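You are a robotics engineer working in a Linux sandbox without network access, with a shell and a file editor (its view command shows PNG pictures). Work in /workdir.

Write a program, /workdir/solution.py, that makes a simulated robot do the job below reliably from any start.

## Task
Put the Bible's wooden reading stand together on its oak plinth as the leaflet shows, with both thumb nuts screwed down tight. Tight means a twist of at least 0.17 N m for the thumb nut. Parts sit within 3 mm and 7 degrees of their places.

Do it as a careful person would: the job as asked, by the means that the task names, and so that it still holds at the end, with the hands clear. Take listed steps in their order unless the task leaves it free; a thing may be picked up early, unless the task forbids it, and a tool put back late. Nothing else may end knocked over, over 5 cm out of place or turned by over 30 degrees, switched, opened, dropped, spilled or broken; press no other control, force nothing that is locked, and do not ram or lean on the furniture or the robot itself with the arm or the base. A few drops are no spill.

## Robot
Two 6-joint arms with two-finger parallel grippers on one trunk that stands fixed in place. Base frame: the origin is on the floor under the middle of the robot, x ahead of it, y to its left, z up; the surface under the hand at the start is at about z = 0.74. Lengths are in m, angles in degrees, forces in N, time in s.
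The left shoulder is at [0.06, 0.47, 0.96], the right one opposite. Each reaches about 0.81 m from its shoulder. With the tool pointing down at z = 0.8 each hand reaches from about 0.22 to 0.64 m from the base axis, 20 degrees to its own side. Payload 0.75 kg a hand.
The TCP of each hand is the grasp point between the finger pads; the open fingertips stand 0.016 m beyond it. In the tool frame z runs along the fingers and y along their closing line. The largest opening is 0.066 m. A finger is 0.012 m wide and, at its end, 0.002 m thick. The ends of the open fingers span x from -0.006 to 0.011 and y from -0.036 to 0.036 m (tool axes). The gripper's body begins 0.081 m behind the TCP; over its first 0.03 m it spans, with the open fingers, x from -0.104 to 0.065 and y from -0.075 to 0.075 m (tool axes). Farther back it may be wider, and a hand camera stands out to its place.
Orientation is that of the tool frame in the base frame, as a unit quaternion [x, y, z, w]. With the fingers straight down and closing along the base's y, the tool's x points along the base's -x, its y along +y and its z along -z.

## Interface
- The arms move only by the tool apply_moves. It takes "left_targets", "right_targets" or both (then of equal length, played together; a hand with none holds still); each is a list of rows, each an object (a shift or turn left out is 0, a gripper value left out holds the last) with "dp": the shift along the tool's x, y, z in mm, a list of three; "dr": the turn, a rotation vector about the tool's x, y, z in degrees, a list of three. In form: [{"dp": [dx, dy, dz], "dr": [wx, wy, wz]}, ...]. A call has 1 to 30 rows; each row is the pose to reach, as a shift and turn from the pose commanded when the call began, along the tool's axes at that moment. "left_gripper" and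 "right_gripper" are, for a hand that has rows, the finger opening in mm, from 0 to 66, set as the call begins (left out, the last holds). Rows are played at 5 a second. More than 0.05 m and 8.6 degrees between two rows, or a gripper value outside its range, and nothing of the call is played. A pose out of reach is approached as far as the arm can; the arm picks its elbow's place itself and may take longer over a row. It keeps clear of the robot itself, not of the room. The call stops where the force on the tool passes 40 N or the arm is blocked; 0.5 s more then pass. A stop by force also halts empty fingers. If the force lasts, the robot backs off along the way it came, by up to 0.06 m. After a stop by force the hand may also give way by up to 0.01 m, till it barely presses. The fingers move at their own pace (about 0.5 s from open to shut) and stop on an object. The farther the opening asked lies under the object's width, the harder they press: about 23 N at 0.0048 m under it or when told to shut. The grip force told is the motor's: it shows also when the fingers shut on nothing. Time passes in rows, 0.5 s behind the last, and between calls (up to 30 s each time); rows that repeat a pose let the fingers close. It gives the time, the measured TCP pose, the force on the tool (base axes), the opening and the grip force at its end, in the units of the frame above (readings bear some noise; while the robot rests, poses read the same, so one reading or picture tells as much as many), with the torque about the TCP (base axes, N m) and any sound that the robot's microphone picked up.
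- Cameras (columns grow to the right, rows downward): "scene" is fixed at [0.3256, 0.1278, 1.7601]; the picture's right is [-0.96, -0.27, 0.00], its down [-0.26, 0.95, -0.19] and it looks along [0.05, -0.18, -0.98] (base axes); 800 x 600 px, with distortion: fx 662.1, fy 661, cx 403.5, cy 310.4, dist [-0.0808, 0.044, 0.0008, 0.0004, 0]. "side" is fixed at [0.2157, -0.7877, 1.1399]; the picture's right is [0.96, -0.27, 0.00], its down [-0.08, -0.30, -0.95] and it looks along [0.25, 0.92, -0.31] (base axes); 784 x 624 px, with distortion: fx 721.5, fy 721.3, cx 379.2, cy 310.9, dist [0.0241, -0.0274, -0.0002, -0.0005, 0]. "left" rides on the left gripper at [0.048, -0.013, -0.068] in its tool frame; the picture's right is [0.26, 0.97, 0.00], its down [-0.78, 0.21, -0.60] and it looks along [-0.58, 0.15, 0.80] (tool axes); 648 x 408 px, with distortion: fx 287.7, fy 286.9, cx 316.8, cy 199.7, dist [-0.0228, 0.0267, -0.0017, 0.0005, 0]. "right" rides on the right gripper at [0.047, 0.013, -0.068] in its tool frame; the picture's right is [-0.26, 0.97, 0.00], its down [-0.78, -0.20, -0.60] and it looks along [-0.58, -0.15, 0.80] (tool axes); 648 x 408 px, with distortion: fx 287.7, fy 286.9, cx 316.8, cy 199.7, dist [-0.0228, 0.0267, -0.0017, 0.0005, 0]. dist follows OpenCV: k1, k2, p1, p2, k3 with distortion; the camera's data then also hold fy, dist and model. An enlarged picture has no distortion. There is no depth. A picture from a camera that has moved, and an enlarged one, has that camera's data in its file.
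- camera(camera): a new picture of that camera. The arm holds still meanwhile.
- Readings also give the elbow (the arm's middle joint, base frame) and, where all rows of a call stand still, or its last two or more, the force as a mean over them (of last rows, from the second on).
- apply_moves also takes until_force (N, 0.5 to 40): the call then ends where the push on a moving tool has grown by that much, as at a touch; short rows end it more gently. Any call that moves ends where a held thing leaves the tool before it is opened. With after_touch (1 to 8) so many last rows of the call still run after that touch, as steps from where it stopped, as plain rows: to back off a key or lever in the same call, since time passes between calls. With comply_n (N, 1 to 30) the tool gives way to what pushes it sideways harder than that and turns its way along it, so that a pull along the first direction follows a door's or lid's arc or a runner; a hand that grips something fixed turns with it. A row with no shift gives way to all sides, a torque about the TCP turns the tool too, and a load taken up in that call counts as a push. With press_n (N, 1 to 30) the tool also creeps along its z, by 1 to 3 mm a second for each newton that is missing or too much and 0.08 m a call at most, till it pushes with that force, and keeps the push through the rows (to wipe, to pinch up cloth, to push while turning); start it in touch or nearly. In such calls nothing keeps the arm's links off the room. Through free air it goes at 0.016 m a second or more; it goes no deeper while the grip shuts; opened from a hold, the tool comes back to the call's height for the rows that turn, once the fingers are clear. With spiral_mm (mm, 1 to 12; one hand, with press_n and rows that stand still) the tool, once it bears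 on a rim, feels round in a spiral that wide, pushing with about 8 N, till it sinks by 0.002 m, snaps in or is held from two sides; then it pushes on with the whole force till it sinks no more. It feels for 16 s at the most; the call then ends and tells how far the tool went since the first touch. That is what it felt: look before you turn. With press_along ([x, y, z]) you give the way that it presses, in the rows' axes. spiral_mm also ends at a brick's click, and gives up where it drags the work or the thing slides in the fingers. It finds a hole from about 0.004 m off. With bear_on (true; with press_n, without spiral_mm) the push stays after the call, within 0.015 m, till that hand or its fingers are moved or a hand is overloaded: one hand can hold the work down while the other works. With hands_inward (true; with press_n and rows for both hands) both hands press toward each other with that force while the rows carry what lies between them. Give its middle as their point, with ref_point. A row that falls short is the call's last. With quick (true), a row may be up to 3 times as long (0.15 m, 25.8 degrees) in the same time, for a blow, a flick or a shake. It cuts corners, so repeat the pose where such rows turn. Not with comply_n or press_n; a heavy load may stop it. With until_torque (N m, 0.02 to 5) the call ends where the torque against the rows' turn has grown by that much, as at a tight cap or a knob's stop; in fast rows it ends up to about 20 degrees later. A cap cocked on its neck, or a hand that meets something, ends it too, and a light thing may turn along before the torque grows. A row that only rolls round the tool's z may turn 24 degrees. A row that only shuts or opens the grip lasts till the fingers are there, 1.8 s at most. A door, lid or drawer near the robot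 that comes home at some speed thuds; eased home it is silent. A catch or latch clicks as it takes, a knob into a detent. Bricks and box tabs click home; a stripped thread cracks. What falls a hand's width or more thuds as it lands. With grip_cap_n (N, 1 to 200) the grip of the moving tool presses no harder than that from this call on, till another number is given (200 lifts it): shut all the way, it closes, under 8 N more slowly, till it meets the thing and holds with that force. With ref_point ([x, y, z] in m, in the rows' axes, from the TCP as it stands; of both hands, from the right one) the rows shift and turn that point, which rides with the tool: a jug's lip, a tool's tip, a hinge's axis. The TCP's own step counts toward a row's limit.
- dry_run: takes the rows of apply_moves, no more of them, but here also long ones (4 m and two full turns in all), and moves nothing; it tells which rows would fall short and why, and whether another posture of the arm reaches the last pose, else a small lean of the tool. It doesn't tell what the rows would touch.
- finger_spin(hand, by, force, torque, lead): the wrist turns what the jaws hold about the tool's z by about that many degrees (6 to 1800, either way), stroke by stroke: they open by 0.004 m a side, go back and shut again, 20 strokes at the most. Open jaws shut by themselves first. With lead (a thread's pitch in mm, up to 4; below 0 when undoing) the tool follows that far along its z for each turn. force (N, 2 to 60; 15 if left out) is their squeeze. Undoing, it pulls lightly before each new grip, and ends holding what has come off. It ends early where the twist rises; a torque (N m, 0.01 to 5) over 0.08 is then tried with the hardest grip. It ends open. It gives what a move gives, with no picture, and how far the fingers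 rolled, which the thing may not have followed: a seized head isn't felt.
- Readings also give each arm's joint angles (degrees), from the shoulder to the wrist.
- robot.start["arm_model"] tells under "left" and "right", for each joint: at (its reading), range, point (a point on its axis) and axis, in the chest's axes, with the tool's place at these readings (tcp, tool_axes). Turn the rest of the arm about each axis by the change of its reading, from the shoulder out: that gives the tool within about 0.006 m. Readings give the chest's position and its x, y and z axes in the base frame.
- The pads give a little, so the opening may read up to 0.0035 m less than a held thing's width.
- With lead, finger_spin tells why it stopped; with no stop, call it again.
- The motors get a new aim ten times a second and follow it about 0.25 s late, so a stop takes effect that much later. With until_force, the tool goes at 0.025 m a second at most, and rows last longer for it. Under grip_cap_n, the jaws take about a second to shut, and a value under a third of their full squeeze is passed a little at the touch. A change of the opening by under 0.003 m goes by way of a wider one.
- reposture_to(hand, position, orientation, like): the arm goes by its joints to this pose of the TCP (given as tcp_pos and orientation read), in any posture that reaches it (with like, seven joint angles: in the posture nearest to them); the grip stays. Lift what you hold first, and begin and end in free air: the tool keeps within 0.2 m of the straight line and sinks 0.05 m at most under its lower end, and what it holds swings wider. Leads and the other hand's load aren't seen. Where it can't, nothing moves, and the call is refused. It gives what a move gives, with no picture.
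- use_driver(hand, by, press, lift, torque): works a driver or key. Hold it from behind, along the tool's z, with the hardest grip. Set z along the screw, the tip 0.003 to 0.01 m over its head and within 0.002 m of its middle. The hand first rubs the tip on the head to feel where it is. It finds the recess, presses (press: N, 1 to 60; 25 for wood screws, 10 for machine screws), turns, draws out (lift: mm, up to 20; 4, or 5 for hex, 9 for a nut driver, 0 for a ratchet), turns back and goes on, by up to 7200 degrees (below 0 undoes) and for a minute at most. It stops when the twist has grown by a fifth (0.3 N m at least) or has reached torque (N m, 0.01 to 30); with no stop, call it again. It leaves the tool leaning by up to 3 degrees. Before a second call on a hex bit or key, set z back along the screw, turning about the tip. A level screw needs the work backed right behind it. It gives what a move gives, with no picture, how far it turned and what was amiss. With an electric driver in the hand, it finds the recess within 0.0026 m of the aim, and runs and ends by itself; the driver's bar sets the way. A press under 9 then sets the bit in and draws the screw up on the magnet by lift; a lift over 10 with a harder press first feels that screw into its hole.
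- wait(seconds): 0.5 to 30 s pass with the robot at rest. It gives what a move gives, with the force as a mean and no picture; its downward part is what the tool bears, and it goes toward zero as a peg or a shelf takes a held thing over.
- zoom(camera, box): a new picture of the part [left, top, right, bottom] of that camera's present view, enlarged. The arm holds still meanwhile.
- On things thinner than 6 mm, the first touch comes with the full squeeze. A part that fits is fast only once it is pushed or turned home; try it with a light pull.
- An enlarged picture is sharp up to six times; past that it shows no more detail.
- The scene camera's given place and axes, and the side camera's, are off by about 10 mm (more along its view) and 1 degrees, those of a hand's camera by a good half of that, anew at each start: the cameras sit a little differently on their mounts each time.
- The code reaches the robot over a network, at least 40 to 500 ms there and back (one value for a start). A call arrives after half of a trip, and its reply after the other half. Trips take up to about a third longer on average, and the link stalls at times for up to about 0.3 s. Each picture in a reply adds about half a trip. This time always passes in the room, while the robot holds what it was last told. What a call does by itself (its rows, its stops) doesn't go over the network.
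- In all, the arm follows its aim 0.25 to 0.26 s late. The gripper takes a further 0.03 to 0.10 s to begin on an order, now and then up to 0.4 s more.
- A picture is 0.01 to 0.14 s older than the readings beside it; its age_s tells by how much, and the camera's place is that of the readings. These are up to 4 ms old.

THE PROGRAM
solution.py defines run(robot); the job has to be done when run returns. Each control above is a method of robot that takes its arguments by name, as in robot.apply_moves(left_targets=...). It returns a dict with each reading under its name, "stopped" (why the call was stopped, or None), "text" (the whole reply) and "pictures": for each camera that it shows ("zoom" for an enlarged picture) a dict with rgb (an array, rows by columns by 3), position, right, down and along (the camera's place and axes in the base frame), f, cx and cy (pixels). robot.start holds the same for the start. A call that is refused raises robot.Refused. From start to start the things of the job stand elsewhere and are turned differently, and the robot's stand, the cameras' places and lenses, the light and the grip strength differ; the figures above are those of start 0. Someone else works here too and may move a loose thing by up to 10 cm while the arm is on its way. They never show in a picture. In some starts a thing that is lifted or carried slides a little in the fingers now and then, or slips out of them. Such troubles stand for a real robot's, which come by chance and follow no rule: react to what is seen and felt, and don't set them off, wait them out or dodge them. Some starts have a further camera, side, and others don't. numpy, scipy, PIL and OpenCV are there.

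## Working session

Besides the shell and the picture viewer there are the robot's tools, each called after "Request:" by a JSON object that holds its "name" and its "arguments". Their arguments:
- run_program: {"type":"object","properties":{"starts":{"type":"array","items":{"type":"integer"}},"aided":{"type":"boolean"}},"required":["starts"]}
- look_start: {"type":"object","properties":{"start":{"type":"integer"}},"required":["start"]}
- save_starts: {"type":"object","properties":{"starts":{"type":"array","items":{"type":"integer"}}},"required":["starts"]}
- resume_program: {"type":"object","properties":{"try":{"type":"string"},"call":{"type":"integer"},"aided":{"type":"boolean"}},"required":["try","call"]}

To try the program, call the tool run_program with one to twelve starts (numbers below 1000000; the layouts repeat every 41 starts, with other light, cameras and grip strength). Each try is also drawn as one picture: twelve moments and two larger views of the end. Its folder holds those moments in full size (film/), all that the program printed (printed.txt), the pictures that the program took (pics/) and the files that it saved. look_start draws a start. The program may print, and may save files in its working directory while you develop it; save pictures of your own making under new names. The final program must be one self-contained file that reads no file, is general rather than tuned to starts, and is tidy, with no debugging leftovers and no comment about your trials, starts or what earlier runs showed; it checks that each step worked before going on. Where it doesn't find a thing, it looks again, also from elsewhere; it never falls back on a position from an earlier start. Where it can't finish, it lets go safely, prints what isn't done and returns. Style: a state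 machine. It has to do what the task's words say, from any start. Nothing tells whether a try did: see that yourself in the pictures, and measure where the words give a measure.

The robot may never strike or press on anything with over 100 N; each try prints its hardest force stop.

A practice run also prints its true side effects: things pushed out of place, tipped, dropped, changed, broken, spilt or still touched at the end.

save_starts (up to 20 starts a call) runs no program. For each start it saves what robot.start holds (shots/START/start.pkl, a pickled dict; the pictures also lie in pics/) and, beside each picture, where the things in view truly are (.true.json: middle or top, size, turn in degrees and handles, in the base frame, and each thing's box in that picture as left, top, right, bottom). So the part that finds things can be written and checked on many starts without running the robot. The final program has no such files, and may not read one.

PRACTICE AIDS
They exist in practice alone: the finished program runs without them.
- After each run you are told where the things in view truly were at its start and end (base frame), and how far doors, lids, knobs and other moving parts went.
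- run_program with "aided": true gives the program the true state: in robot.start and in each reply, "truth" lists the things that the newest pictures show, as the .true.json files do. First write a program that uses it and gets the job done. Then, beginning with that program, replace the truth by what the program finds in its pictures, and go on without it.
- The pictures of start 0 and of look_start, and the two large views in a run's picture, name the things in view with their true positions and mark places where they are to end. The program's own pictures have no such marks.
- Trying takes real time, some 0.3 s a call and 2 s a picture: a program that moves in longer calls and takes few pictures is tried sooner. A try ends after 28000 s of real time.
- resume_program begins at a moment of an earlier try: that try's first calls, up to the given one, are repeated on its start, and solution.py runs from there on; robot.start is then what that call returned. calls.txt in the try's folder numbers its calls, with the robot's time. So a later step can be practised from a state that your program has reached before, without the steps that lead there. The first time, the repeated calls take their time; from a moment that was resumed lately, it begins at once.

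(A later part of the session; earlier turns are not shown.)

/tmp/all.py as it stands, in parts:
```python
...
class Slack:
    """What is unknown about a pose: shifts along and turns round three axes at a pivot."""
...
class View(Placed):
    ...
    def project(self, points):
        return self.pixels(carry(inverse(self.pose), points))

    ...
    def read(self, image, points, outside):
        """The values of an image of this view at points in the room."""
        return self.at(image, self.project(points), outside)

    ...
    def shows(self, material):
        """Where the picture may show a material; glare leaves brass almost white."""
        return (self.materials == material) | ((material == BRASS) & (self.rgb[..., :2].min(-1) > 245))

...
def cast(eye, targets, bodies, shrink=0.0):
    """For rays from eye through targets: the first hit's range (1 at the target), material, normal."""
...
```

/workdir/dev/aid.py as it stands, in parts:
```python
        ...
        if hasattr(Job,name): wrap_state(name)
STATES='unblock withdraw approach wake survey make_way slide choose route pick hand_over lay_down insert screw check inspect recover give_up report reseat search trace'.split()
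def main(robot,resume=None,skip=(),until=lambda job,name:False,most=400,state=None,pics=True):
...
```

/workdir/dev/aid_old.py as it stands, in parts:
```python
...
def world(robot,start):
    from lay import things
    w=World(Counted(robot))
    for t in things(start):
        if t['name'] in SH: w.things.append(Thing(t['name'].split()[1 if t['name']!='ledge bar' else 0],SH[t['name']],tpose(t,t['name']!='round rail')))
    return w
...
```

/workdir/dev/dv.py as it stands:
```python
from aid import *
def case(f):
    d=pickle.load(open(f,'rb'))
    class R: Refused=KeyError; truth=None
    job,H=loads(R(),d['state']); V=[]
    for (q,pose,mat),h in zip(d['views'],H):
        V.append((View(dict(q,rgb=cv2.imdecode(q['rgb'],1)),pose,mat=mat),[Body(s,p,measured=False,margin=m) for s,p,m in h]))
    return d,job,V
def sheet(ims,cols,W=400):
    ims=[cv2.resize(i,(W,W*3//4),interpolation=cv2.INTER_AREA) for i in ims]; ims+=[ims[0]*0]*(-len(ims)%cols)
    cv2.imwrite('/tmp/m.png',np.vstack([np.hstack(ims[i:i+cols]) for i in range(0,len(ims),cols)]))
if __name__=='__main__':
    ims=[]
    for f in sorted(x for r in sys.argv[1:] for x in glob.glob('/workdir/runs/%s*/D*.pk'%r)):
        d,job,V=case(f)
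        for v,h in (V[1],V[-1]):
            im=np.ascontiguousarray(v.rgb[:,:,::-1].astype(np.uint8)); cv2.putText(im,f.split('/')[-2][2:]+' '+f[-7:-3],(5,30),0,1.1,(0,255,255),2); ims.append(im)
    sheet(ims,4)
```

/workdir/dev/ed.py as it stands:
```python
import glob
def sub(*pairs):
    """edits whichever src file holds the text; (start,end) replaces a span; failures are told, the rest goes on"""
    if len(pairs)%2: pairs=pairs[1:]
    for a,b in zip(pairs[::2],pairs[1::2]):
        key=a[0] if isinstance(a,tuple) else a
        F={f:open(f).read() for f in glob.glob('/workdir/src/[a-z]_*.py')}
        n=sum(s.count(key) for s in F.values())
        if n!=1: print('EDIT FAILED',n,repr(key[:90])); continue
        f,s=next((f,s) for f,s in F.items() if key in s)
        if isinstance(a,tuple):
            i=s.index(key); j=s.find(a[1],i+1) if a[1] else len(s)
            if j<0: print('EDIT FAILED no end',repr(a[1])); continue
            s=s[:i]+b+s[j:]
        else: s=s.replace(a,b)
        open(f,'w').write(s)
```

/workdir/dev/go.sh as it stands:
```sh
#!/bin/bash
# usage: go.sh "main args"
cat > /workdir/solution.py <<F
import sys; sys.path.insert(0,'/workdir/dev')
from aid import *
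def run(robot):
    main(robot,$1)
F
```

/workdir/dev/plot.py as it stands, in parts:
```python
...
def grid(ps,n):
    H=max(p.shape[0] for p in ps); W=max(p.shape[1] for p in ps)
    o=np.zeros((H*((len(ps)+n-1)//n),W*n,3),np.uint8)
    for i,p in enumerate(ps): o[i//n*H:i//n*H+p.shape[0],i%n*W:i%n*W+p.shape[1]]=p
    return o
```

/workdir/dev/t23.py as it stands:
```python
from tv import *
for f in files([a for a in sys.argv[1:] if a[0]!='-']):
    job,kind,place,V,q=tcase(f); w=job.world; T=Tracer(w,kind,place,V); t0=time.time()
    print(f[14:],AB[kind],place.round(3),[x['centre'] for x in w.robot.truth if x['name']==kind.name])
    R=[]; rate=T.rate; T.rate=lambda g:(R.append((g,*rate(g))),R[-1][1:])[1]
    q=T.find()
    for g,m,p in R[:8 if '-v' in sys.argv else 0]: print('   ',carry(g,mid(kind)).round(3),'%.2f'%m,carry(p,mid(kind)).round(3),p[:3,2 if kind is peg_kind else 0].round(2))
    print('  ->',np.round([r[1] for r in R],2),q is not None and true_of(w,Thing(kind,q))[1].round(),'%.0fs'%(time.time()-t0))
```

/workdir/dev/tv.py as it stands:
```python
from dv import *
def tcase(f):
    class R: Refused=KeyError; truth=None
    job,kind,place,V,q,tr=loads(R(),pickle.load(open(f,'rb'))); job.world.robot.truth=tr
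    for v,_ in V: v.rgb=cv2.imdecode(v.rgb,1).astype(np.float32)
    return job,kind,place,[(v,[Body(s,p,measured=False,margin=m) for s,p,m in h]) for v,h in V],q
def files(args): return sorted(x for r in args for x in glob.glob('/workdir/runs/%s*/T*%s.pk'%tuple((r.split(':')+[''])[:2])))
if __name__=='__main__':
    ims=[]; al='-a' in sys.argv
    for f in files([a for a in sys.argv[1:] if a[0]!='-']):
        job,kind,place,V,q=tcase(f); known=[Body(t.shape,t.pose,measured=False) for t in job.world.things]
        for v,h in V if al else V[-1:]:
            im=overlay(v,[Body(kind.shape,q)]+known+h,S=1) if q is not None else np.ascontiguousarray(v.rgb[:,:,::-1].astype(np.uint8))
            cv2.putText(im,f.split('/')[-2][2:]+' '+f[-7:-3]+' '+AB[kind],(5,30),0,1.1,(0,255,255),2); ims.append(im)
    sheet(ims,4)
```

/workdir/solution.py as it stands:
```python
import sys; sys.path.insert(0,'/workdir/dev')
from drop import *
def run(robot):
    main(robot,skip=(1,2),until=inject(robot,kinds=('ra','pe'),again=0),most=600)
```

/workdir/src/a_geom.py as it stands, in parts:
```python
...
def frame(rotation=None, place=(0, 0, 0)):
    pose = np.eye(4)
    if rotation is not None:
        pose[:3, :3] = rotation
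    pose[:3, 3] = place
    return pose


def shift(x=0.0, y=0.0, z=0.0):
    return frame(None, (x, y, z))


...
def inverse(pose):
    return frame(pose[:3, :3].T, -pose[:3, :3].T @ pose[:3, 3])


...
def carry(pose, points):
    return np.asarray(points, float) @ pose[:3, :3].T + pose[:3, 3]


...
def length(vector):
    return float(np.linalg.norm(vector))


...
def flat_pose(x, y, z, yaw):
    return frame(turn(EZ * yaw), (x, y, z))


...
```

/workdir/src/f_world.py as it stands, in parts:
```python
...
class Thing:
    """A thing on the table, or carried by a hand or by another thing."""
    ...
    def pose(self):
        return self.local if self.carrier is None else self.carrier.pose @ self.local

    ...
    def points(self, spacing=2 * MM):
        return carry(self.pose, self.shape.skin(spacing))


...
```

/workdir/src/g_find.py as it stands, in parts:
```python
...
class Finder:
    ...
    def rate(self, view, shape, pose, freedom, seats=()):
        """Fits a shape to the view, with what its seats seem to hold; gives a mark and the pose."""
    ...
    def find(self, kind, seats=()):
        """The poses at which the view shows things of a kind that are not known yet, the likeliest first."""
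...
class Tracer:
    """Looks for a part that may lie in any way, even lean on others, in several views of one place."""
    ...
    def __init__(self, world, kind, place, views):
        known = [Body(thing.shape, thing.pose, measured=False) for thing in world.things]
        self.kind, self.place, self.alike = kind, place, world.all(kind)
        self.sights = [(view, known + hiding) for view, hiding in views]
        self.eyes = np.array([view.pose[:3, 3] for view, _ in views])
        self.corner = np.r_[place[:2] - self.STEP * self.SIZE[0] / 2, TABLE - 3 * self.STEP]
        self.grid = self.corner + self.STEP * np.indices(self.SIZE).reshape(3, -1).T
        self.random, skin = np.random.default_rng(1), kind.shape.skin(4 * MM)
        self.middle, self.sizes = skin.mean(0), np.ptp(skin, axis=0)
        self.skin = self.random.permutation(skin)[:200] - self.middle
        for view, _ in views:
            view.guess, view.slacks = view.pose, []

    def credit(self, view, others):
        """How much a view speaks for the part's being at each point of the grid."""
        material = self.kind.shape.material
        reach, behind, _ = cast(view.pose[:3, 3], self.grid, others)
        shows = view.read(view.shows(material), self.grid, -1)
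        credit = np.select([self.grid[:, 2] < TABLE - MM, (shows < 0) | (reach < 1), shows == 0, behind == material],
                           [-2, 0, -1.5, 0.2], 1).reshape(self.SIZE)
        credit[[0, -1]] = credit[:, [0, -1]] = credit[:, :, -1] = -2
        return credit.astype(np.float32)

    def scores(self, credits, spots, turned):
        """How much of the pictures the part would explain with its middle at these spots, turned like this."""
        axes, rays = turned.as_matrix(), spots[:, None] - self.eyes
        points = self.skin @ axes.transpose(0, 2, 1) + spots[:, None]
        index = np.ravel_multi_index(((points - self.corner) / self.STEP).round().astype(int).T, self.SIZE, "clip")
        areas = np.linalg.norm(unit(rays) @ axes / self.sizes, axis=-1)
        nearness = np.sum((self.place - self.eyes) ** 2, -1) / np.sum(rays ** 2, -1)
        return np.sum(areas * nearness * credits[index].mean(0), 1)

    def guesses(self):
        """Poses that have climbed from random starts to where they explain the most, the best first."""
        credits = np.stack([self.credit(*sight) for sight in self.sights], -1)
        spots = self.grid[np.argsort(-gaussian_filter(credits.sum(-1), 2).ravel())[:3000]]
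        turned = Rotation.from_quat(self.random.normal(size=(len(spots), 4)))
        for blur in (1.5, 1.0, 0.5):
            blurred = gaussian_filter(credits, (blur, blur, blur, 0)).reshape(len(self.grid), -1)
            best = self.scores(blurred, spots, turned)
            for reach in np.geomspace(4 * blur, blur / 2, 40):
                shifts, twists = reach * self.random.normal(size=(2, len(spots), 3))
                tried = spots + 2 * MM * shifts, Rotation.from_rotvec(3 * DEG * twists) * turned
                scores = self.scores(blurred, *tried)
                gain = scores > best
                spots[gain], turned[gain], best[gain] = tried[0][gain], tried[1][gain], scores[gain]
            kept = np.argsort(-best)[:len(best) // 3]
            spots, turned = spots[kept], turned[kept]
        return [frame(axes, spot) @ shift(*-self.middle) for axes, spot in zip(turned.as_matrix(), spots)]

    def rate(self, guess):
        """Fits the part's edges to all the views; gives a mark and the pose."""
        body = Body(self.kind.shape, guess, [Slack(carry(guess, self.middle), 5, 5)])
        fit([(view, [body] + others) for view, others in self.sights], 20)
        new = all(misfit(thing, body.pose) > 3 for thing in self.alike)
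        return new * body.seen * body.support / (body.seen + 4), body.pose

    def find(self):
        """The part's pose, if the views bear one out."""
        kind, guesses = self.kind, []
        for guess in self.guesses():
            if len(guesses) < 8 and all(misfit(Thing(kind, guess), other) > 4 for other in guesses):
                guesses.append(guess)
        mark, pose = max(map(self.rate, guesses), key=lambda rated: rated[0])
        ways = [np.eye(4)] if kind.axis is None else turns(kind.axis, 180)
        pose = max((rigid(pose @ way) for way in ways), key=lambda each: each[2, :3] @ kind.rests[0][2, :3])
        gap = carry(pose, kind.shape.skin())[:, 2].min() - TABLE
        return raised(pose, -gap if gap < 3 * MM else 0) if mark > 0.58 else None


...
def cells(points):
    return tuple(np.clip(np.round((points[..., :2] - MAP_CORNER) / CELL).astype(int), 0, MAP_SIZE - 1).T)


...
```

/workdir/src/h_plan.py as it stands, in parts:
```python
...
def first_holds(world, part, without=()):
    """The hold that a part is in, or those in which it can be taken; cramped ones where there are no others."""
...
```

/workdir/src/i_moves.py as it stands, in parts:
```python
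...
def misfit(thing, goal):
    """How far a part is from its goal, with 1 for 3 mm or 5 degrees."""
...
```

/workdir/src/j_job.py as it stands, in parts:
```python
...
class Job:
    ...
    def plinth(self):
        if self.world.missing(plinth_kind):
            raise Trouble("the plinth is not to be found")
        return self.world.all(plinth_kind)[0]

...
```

```bash
cd /workdir/dev; cat > t24.py <<'EOF'
from tv import *
ims=[]; PAL=np.array([(90,130,90),(120,170,220),(30,50,110),(0,255,255),(255,255,255),(0,0,0)],np.uint8)
for f,c in zip(files(sys.argv[1:]),[(.501,-.26,.764),(.39,-.15,.794),(.378,-.142,.765)]):
    job,kind,place,V,q=tcase(f)
    for v,h in V[-4:]:
        u=v.project(np.array(c)).astype(int); r=int(.05*v.focal[0]/length(v.pose[:3,3]-c)); M=np.float32([[100/r,0,100-100/r*u[0]],[0,100/r,100-100/r*u[1]]])
        ims+=[cv2.warpAffine(v.rgb[:,:,::-1].astype(np.uint8),M,(200,200)),cv2.warpAffine(PAL[np.where(v.shows(BRASS),BRASS,v.materials)],M,(200,200),flags=0)]
cv2.imwrite('/tmp/m.png',np.vstack([np.hstack(ims[i:i+8]) for i in range(0,len(ims),8)]))
EOF
./py t24.py 041_start61:590 041_start61:763 041_start60:558
```

```text
(no output)
```

View /tmp/m.png

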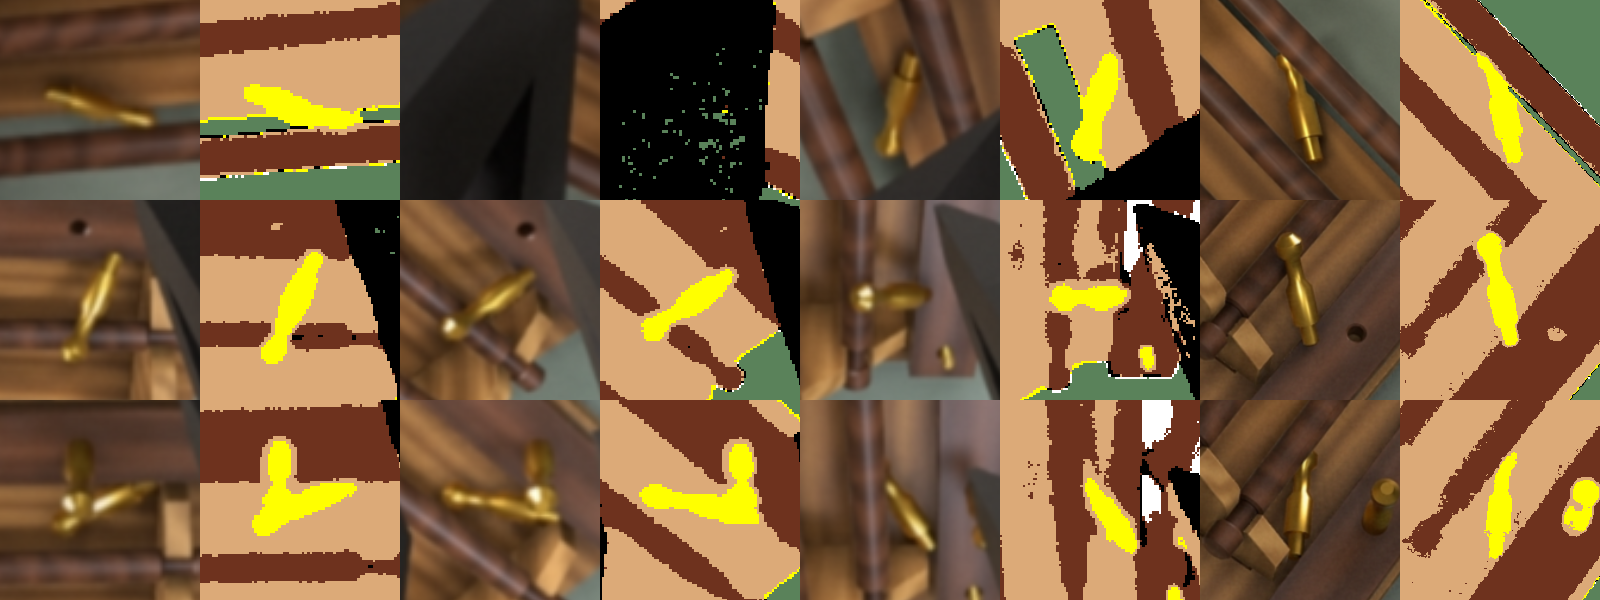

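```bash
cd /workdir/dev; cat > /tmp/e.py <<'EOF'
from ed import sub
sub('''        credit = np.select([self.grid[:, 2] < TABLE - MM, (shows < 0) | (reach < 1), shows == 0, behind == material],
                           [-2, 0, -1.5, 0.2], 1).reshape(self.SIZE)
''','''        credit = np.select([self.grid[:, 2] < TABLE - MM, (shows < 0) | (reach < 1), shows == 0, behind == material],
                           [-2, 0, -1, 0.2], 1).reshape(self.SIZE)
''')
sub('''        spots = self.grid[np.argsort(-gaussian_filter(credits.sum(-1), 2).ravel())[:3000]]''','''        spots = self.grid[np.argsort(-gaussian_filter(credits.sum(-1).clip(0), 2).ravel())[:3000]]''')
sub('''        for blur in (1.5, 1.0, 0.5):
            blurred = gaussian_filter(credits, (blur, blur, blur, 0)).reshape(len(self.grid), -1)
''','''        for blur, least in ((1.5, -0.3), (1.0, -0.6), (0.5, -1)):
            blurred = gaussian_filter(credits.clip(least), (blur, blur, blur, 0)).reshape(len(self.grid), -1)
''')
sub('''        fit([(view, [body] + others) for view, others in self.sights], 20)
''','''        for view, _ in self.sights:
            view.slacks = [Slack(ORIGIN, 0.7, 0)]
        fit([(view, [body] + others) for view, others in self.sights], 20)
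''')
EOF
./py /tmp/e.py; ./py t23.py 041_start6 > /tmp/a.txt & ./py t23.py 040 041_start5 > /tmp/b.txt; wait; cat /tmp/a.txt /tmp/b.txt | paste - - | sed 's/\[\[.*\]\]//' | cut -c1-170
```

```text
041_start60/T0274.pk ra [0.41  0.165 0.78 ] 	  -> [0.89 0.4  0.89 0.42] [-12.   2.  -1.] 23s
041_start60/T0369.pk ra [0.325 0.141 0.78 ] 	  -> [0.87 0.87 0.33] [-11.   0.  -0.] 18s
041_start60/T0458.pk ra [ 0.468 -0.102  0.78 ] 	  -> [0.76 0.38 0.47 0.3 ] [-10.   1.   0.] 21s
041_start60/T0558.pk pe [ 0.374 -0.197  0.78 ] 	  -> [0.42 0.57 0.44] False 29s
041_start60/T0594.pk pe [ 0.5   -0.259  0.78 ] 	  -> [0.18 0.18 0.13 0.16 0.15 0.19 0.15 0.19] False 24s
041_start60/T0630.pk pe [ 0.5  -0.26  0.78] 	  -> [0.16 0.16 0.19 0.14 0.15 0.17 0.14 0.22] False 26s
041_start60/T0666.pk pe [ 0.501 -0.26   0.78 ] 	  -> [0.16 0.14 0.21 0.19 0.19 0.15] False 22s
041_start61/T0277.pk ra [0.435 0.173 0.78 ] 	  -> [0.9  0.89 0.3  0.9 ] [-7. -1. -0.] 22s
041_start61/T0368.pk ra [0.379 0.167 0.78 ] 	  -> [0.91 0.91 0.5  0.31] [-7. -2. -1.] 29s
041_start61/T0489.pk ra [ 0.403 -0.007  0.78 ] 	  -> [0.31 0.71 0.31 0.25] [-7. -3.  0.] 36s
041_start61/T0590.pk pe [ 0.378 -0.137  0.78 ] 	  -> [0.52] False 24s
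041_start61/T0700.pk pe [0.583 0.197 0.78 ] 	  -> [0.86 0.6 ] [-6.  0. -6.] 11s
041_start61/T0763.pk pe [ 0.356 -0.104  0.78 ] 	  -> [0.43] False 33s
041_start61/T0803.pk pe [ 0.379 -0.149  0.78 ] 	  -> [0.5] False 23s
041_start61/T0843.pk pe [ 0.379 -0.149  0.78 ] 	  -> [0.53] False 23s
040_start44/T0175.pk si [0.589 0.064 0.78 ] 	  -> [0.3  0.26 0.3  0.18 0.28 0.21 0.2  0.29] False 13s
040_start44/T0192.pk si [0.586 0.063 0.78 ] 	  -> [0.21 0.12 0.26 0.23 0.3  0.19 0.25 0.3 ] False 11s
040_start44/T0314.pk si [0.583 0.004 0.78 ] 	  -> [0.71 0.87 0.64 0.88 0.87 0.67 0.56 0.42] [-6. -4. 12.] 7s
040_start44/T0341.pk si [0.583 0.004 0.78 ] 	  -> [0.88 0.65 0.88 0.88 0.45 0.4  0.62 0.86] [-6. -5. 10.] 5s
040_start45/T0235.pk si [0.612 0.043 0.78 ] 	  -> [0.5  0.45 0.41 0.85 0.54 0.45 0.46 0.53] [ 1.  1. -6.] 6s
040_start45/T0358.pk si [0.402 0.005 0.78 ] 	  -> [0.38 0.78] [ 0.  0. -0.] 29s
040_start52/T0202.pk si [ 0.505 -0.227  0.78 ] 	  -> [0.81] [-11.   5.   0.] 23s
040_start52/T0309.pk si [ 0.538 -0.158  0.78 ] 	  -> [0.85 0.85] [-11.   6.   0.] 17s
040_start52/T0362.pk si [ 0.538 -0.157  0.78 ] 	  -> [0.86 0.86] [-11.   6.   0.] 19s
040_start54/T0171.pk si [0.612 0.183 0.78 ] 	  -> [0.44 0.84 0.41 0.4  0.84] [ -4. -11.  -1.] 15s
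040_start54/T0292.pk si [0.611 0.231 0.78 ] 	  -> [0.87 0.87 0.87 0.87 0.37 0.87] [ -3. -10.   0.] 13s
040_start54/T0300.pk pe [0.644 0.242 0.78 ] 	  -> [0.57 0.63] [-96. 118.  36.] 13s
040_start54/T0375.pk si [0.609 0.23  0.78 ] 	  -> [0.86 0.86 0.86 0.86 0.42 0.86] [ -5. -11.   0.] 12s
040_start54/T0383.pk pe [0.643 0.233 0.78 ] 	  -> [0.61 0.54] [-98. 110.  45.] 16s
040_start57/T0161.pk si [0.568 0.106 0.78 ] 	  -> [0.81 0.8  0.61 0.81 0.31 0.61] [-4. 16.  1.] 18s
041_start58/T0354.pk ra [ 0.47  -0.551  0.78 ] 	  -> [0.14 0.18 0.2  0.13 0.17 0.15 0.14] False 39s
041_start58/T0457.pk ra [ 0.403 -0.006  0.78 ] 	  -> [0.67 0.19 0.29 0.67] [-3. -5.  0.] 34s
041_start58/T0549.pk ra [ 0.494 -0.243  0.78 ] 	  -> [0.3  0.28 0.3 ] False 30s
041_start58/T0602.pk ra [ 0.494 -0.243  0.78 ] 	  -> [0.32 0.23] False 26s
041_start58/T0655.pk ra [ 0.494 -0.243  0.78 ] 	  -> [0.26 0.27 0.33] False 20s
041_start58/T0708.pk ra [ 0.494 -0.243  0.78 ] 	  -> [0.24 0.26] False 11s
041_start59/T0295.pk ra [0.478 0.119 0.78 ] 	  -> [0.89 0.89 0.89] [-2. -7.  0.] 8s
041_start59/T0398.pk ra [0.324 0.078 0.78 ] 	  -> [0.89 0.88 0.88 0.33 0.22 0.41 0.4  0.39] [-3. -5.  0.] 15s
041_start59/T0475.pk ra [0.477 0.261 0.78 ] 	  -> [0.82 0.39 0.82 0.27 0.38] [-0. -7.  0.] 12s
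041_start59/T0568.pk pe [ 0.494 -0.037  0.78 ] 	  -> [0.89 0.64] [-4. -8.  0.] 9s
041_start59/T0636.pk pe [0.496 0.11  0.78 ] 	  -> [0.81 0.57] [-1. -7. -0.] 9s
```

```bash
cd /workdir/dev; cat > /tmp/e.py <<'EOF'
from ed import sub
s=open('/workdir/src/g_find.py').read()
a=s.index('    def credit(self, view, others):'); b=s.index('    def scores(self')
sub(s[a:b],'''    def credit(self, view, others):
        """How much a view speaks for the part's being at each point of the grid."""
        material = self.kind.shape.material
        reach, behind, _ = cast(view.pose[:3, 3], self.grid, others)
        shows = view.read(view.shows(material), self.grid, -1)
        credit = np.select([self.barred, (shows < 0) | (reach < 1), shows == 0, behind == material],
                           [-2, 0, -1.5, 0.2], 1).reshape(self.SIZE)
        credit[[0, -1]] = credit[:, [0, -1]] = credit[:, :, -1] = -2
        return credit.astype(np.float32)

''')
sub('''        self.random, skin = np.random''','''        self.barred = self.grid[:, 2] < TABLE - MM + cv2.erode(world.clutter.heights, np.ones((9, 9)))[cells(self.grid)]
        self.random, skin = np.random''')
s=open('/workdir/src/g_find.py').read()
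a=s.index('    def guesses(self):'); b=s.index('    def rate(self, guess):')
sub(s[a:b],'''    def guesses(self, credits):
        """A few poses that have climbed from random starts to where they explain the most."""
        spots = self.grid[np.argsort(-gaussian_filter(credits.sum(-1), 2).ravel())[:3000]]
        turned, poses = Rotation.from_quat(self.random.normal(size=(len(spots), 4))), []
        for blur in (1.5, 1.0, 0.5):
            blurred = gaussian_filter(credits, (blur, blur, blur, 0)).reshape(len(self.grid), -1)
            best = self.scores(blurred, spots, turned)
            for reach in np.geomspace(4 * blur, blur / 2, 40):
                shifts, twists = reach * self.random.normal(size=(2, len(spots), 3))
                tried = spots + 2 * MM * shifts, Rotation.from_rotvec(3 * DEG * twists) * turned
                scores = self.scores(blurred, *tried)
                gain = scores > best
                spots[gain], turned[gain], best[gain] = tried[0][gain], tried[1][gain], scores[gain]
            kept = np.argsort(-best)[:len(best) // 3]
            spots, turned = spots[kept], turned[kept]
        for axes, spot in zip(turned.as_matrix(), spots):
            pose = frame(axes, spot) @ shift(*-self.middle)
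            if all(misfit(Thing(self.kind, pose), other) > 4 for other in poses):
                poses.append(pose)
        return poses[:7]

''')
sub('''        kind, guesses = self.kind, []
        for guess in self.guesses():
            if len(guesses) < 8 and all(misfit(Thing(kind, guess), other) > 4 for other in guesses):
                guesses.append(guess)
''','''        kind, credits = self.kind, np.stack([self.credit(*sight) for sight in self.sights], -1)
        guesses = self.guesses(credits) + self.guesses(credits.clip(-0.4))
''')
sub('''if mark > 0.58 else None''','''if mark > (0.4 if kind is peg_kind else 0.58) else None''')
EOF
./py /tmp/e.py; export OMP_NUM_THREADS=1 OPENBLAS_NUM_THREADS=1; ./py t23.py 041_start6 > /tmp/a.txt & ./py t23.py 040_start44:1?? 040_start45 040_start54 040_start57 041_start59 041_start58:549 041_start58:354 > /tmp/b.txt; wait; cat /tmp/a.txt /tmp/b.txt | paste - - | sed 's/\[\[.*\]\]//' | cut -c1-170
```

```text
041_start60/T0274.pk ra [0.41  0.165 0.78 ] 	  -> [0.89 0.89 0.89 0.4  0.4  0.42 0.89 0.89 0.33 0.33 0.89] [-12.   2.  -1.] 28s
041_start60/T0369.pk ra [0.325 0.141 0.78 ] 	  -> [0.86 0.32 0.87 0.32 0.87 0.39 0.39 0.87 0.87 0.34 0.38 0.87] [-11.   0.  -0.] 24s
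041_start60/T0458.pk ra [ 0.468 -0.102  0.78 ] 	  -> [0.76 0.38 0.76 0.47 0.49 0.31 0.47 0.76 0.48 0.31 0.48 0.39] [-10.   1.   0.] 21s
041_start60/T0558.pk pe [ 0.374 -0.197  0.78 ] 	  -> [0.57 0.41 0.41 0.62 0.41 0.4  0.47 0.41 0.6  0.56 0.42] [-9.  1.  3.] 21s
041_start60/T0594.pk pe [ 0.5   -0.259  0.78 ] 	  -> [0.17 0.22 0.18 0.16 0.2  0.14 0.12 0.19 0.16 0.13 0.15 0.13 0.13 0.23] False 18s
041_start60/T0630.pk pe [ 0.5  -0.26  0.78] 	  -> [0.18 0.16 0.21 0.19 0.16 0.2  0.16 0.16 0.21 0.16 0.19 0.15 0.13 0.16] False 20s
041_start60/T0666.pk pe [ 0.501 -0.26   0.78 ] 	  -> [0.21 0.17 0.19 0.17 0.13 0.18 0.19 0.13 0.2  0.16 0.16 0.19 0.16 0.21] False 20s
041_start61/T0277.pk ra [0.435 0.173 0.78 ] 	  -> [0.89 0.9  0.89 0.3  0.9  0.43 0.42 0.9  0.9  0.3  0.9 ] [-7. -1. -0.] 23s
041_start61/T0368.pk ra [0.379 0.167 0.78 ] 	  -> [0.91 0.91 0.3  0.69 0.91 0.91 0.43 0.91 0.91 0.43 0.3 ] [-7. -2. -1.] 19s
041_start61/T0489.pk ra [ 0.403 -0.007  0.78 ] 	  -> [0.31 0.31 0.71 0.31 0.26 0.3  0.32 0.3  0.71 0.32 0.31] [-7. -3.  0.] 27s
041_start61/T0590.pk pe [ 0.378 -0.137  0.78 ] 	  -> [0.   0.11 0.   0.   0.   0.   0.   0.52] [-2. -2.  1.] 14s
041_start61/T0700.pk pe [0.583 0.197 0.78 ] 	  -> [0.   0.   0.   0.6  0.85 0.86] [-6.  1. -3.] 11s
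041_start61/T0763.pk pe [ 0.356 -0.104  0.78 ] 	  -> [0.46 0.37 0.42 0.37 0.41 0.32 0.42 0.46 0.42] [-1. -4. -1.] 22s
041_start61/T0803.pk pe [ 0.379 -0.149  0.78 ] 	  -> [0.49 0.33 0.31 0.39 0.32 0.31 0.43 0.49] [-3. -3. -1.] 15s
041_start61/T0843.pk pe [ 0.379 -0.149  0.78 ] 	  -> [0.51 0.54 0.3  0.29 0.41 0.41 0.45 0.51] [-3. -4. -0.] 15s
040_start44/T0175.pk si [0.589 0.064 0.78 ] 	  -> [0.27 0.82 0.24 0.83 0.23 0.35 0.3  0.1  0.09 0.09 0.09 0.18 0.15 0.14] [-3. -6.  1.] 14s
040_start44/T0192.pk si [0.586 0.063 0.78 ] 	  -> [0.28 0.24 0.84 0.83 0.31 0.83 0.26 0.13 0.1  0.12 0.17 0.16 0.14 0.13] [-4. -6.  1.] 13s
040_start45/T0235.pk si [0.612 0.043 0.78 ] 	  -> [0.85 0.52 0.48 0.45 0.52 0.54 0.54 0.37 0.42 0.45 0.45 0.45 0.41 0.37] [ 1.  1. -6.] 9s
040_start45/T0358.pk si [0.402 0.005 0.78 ] 	  -> [0.38 0.78 0.38] [ 0.  0. -0.] 22s
040_start54/T0171.pk si [0.612 0.183 0.78 ] 	  -> [0.84 0.84 0.84 0.43 0.84 0.42 0.41 0.42 0.21 0.42 0.24 0.28 0.84] [ -4. -11.  -0.] 18s
040_start54/T0292.pk si [0.611 0.231 0.78 ] 	  -> [0.87 0.87 0.87 0.87 0.87 0.87 0.42 0.43 0.84 0.39 0.36] [ -3. -10.   0.] 14s
040_start54/T0300.pk pe [0.644 0.242 0.78 ] 	  -> [0.58 0.67 0.68 0.71 0.61 0.72 0.55 0.57 0.56 0.42 0.35 0.23 0.3  0.26] [ -3. -24. -10.] 12s
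040_start54/T0375.pk si [0.609 0.23  0.78 ] 	  -> [0.86 0.86 0.86 0.86 0.86 0.4  0.42 0.86 0.36 0.42 0.3 ] [ -5. -11.   0.] 15s
040_start54/T0383.pk pe [0.643 0.233 0.78 ] 	  -> [0.66 0.7  0.48 0.62 0.62 0.68 0.62 0.61 0.55 0.28 0.79 0.49 0.51 0.46] [-2. -9. 19.] 16s
040_start57/T0161.pk si [0.568 0.106 0.78 ] 	  -> [0.81 0.81 0.6  0.32 0.8  0.42 0.18 0.32 0.8  0.81 0.56 0.18 0.16] [-4. 16.  1.] 13s
041_start58/T0354.pk ra [ 0.47  -0.551  0.78 ] 	  -> [0.15 0.17 0.12 0.18] False 18s
041_start58/T0549.pk ra [ 0.494 -0.243  0.78 ] 	  -> [0.24 0.25 0.25 0.25 0.3  0.31] False 20s
041_start59/T0295.pk ra [0.478 0.119 0.78 ] 	  -> [0.89 0.31 0.89 0.89 0.4  0.43 0.4  0.89 0.89 0.89 0.89 0.3  0.5  0.87] [-2. -7. -0.] 18s
041_start59/T0398.pk ra [0.324 0.078 0.78 ] 	  -> [0.89 0.33 0.3  0.41 0.89 0.09 0.88 0.05 0.05 0.09 0.09 0.11 0.04 0.04] [-3. -5.  0.] 33s
041_start59/T0475.pk ra [0.477 0.261 0.78 ] 	  -> [0.82 0.31 0.39 0.25 0.74 0.82 0.36 0.82 0.3  0.37 0.31] [-0. -7.  0.] 24s
041_start59/T0568.pk pe [ 0.494 -0.037  0.78 ] 	  -> [0.88 0.63 0.   0.   0.88 0.64] [-4. -8.  0.] 14s
041_start59/T0636.pk pe [0.496 0.11  0.78 ] 	  -> [0.81 0.57 0.37 0.38 0.33 0.33 0.37 0.81 0.57] [-1. -7. -0.] 12s
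```

```bash
cd /workdir/dev; cat > t25.py <<'EOF'
from tv import *
for f in files(sys.argv[1:]):
    job,kind,place,V,q=tcase(f); w=job.world; q=Tracer(w,kind,place,V).find(); p=w.add(kind,q); R=[job.seated[k] for k in (5,6,7)]
    print(f[14:],(inverse(job.plinth.pose)@q)[:3,2:].T.round(3))
    for n in range(4):
        for c in itertools.combinations(range(3),n):
            S=first_holds(w,p,[R[i] for i in c]); print('  ',c,len(S),[hd(h) for h in S[:2]])
    print([len(first_holds(w,r)) for r in R])
    # random lies on the plinth
    rnd=np.random.default_rng(0); from collections import Counter; C=Counter()
    for i in range(40):
        p.local=job.plinth.pose@flat_pose(rnd.uniform(-.055,.055),rnd.uniform(-.02,.06),.019,rnd.uniform(0,6.3))@kind.rests[0]
        if carry(inverse(job.plinth.pose),p.points())[:,1].min()<-.039: continue
        C[next((n for n in range(4) for c in itertools.combinations(R,n) if first_holds(w,p,c)),None)]+=1
    print(C)
EOF
./py t25.py 041_start60:558 041_start61:763
```

```text
041_start60/T0558.pk [[-0.812  0.39   0.433]
 [ 0.031  0.057  0.015]]
   () 0 []
   (0,) 0 []
   (1,) 0 []
   (2,) 2 ['r[-2 0 53 t58 c6.7]', 'r[-4 0 54 t58 c8.2]']
   (0, 1) 0 []
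   (0, 2) 2 ['r[-2 0 53 t58 c6.7]', 'r[-4 0 54 t58 c8.2]']
   (1, 2) 2 ['r[-2 0 53 t58 c6.7]', 'r[-4 0 54 t58 c8.2]']
   (0, 1, 2) 2 ['r[-2 0 53 t58 c6.7]', 'r[-4 0 54 t58 c8.2]']
[19, 29, 330]
Counter({None: 21, 3: 8, 2: 7, 1: 2})
041_start61/T0763.pk [[ 0.864  0.503  0.018]
 [-0.077 -0.036  0.024]]
   () 0 []
   (0,) 0 []
   (1,) 0 []
   (2,) 0 []
   (0, 1) 0 []
   (0, 2) 0 []
   (1, 2) 0 []
   (0, 1, 2) 0 []
[17, 26, 283]
Counter({None: 23, 3: 11, 1: 3, 2: 1})
```

```bash
cd /workdir/dev; sed -i "s/STATES='unblock/STATES='unblock/" aid.py; ./go.sh "until=lambda j,n:n=='recover' and j.troubles>5"; awk 'length>120{print FILENAME": "FNR}' ../src/*.py
```

```text
../src/c_parts.py: 202
```

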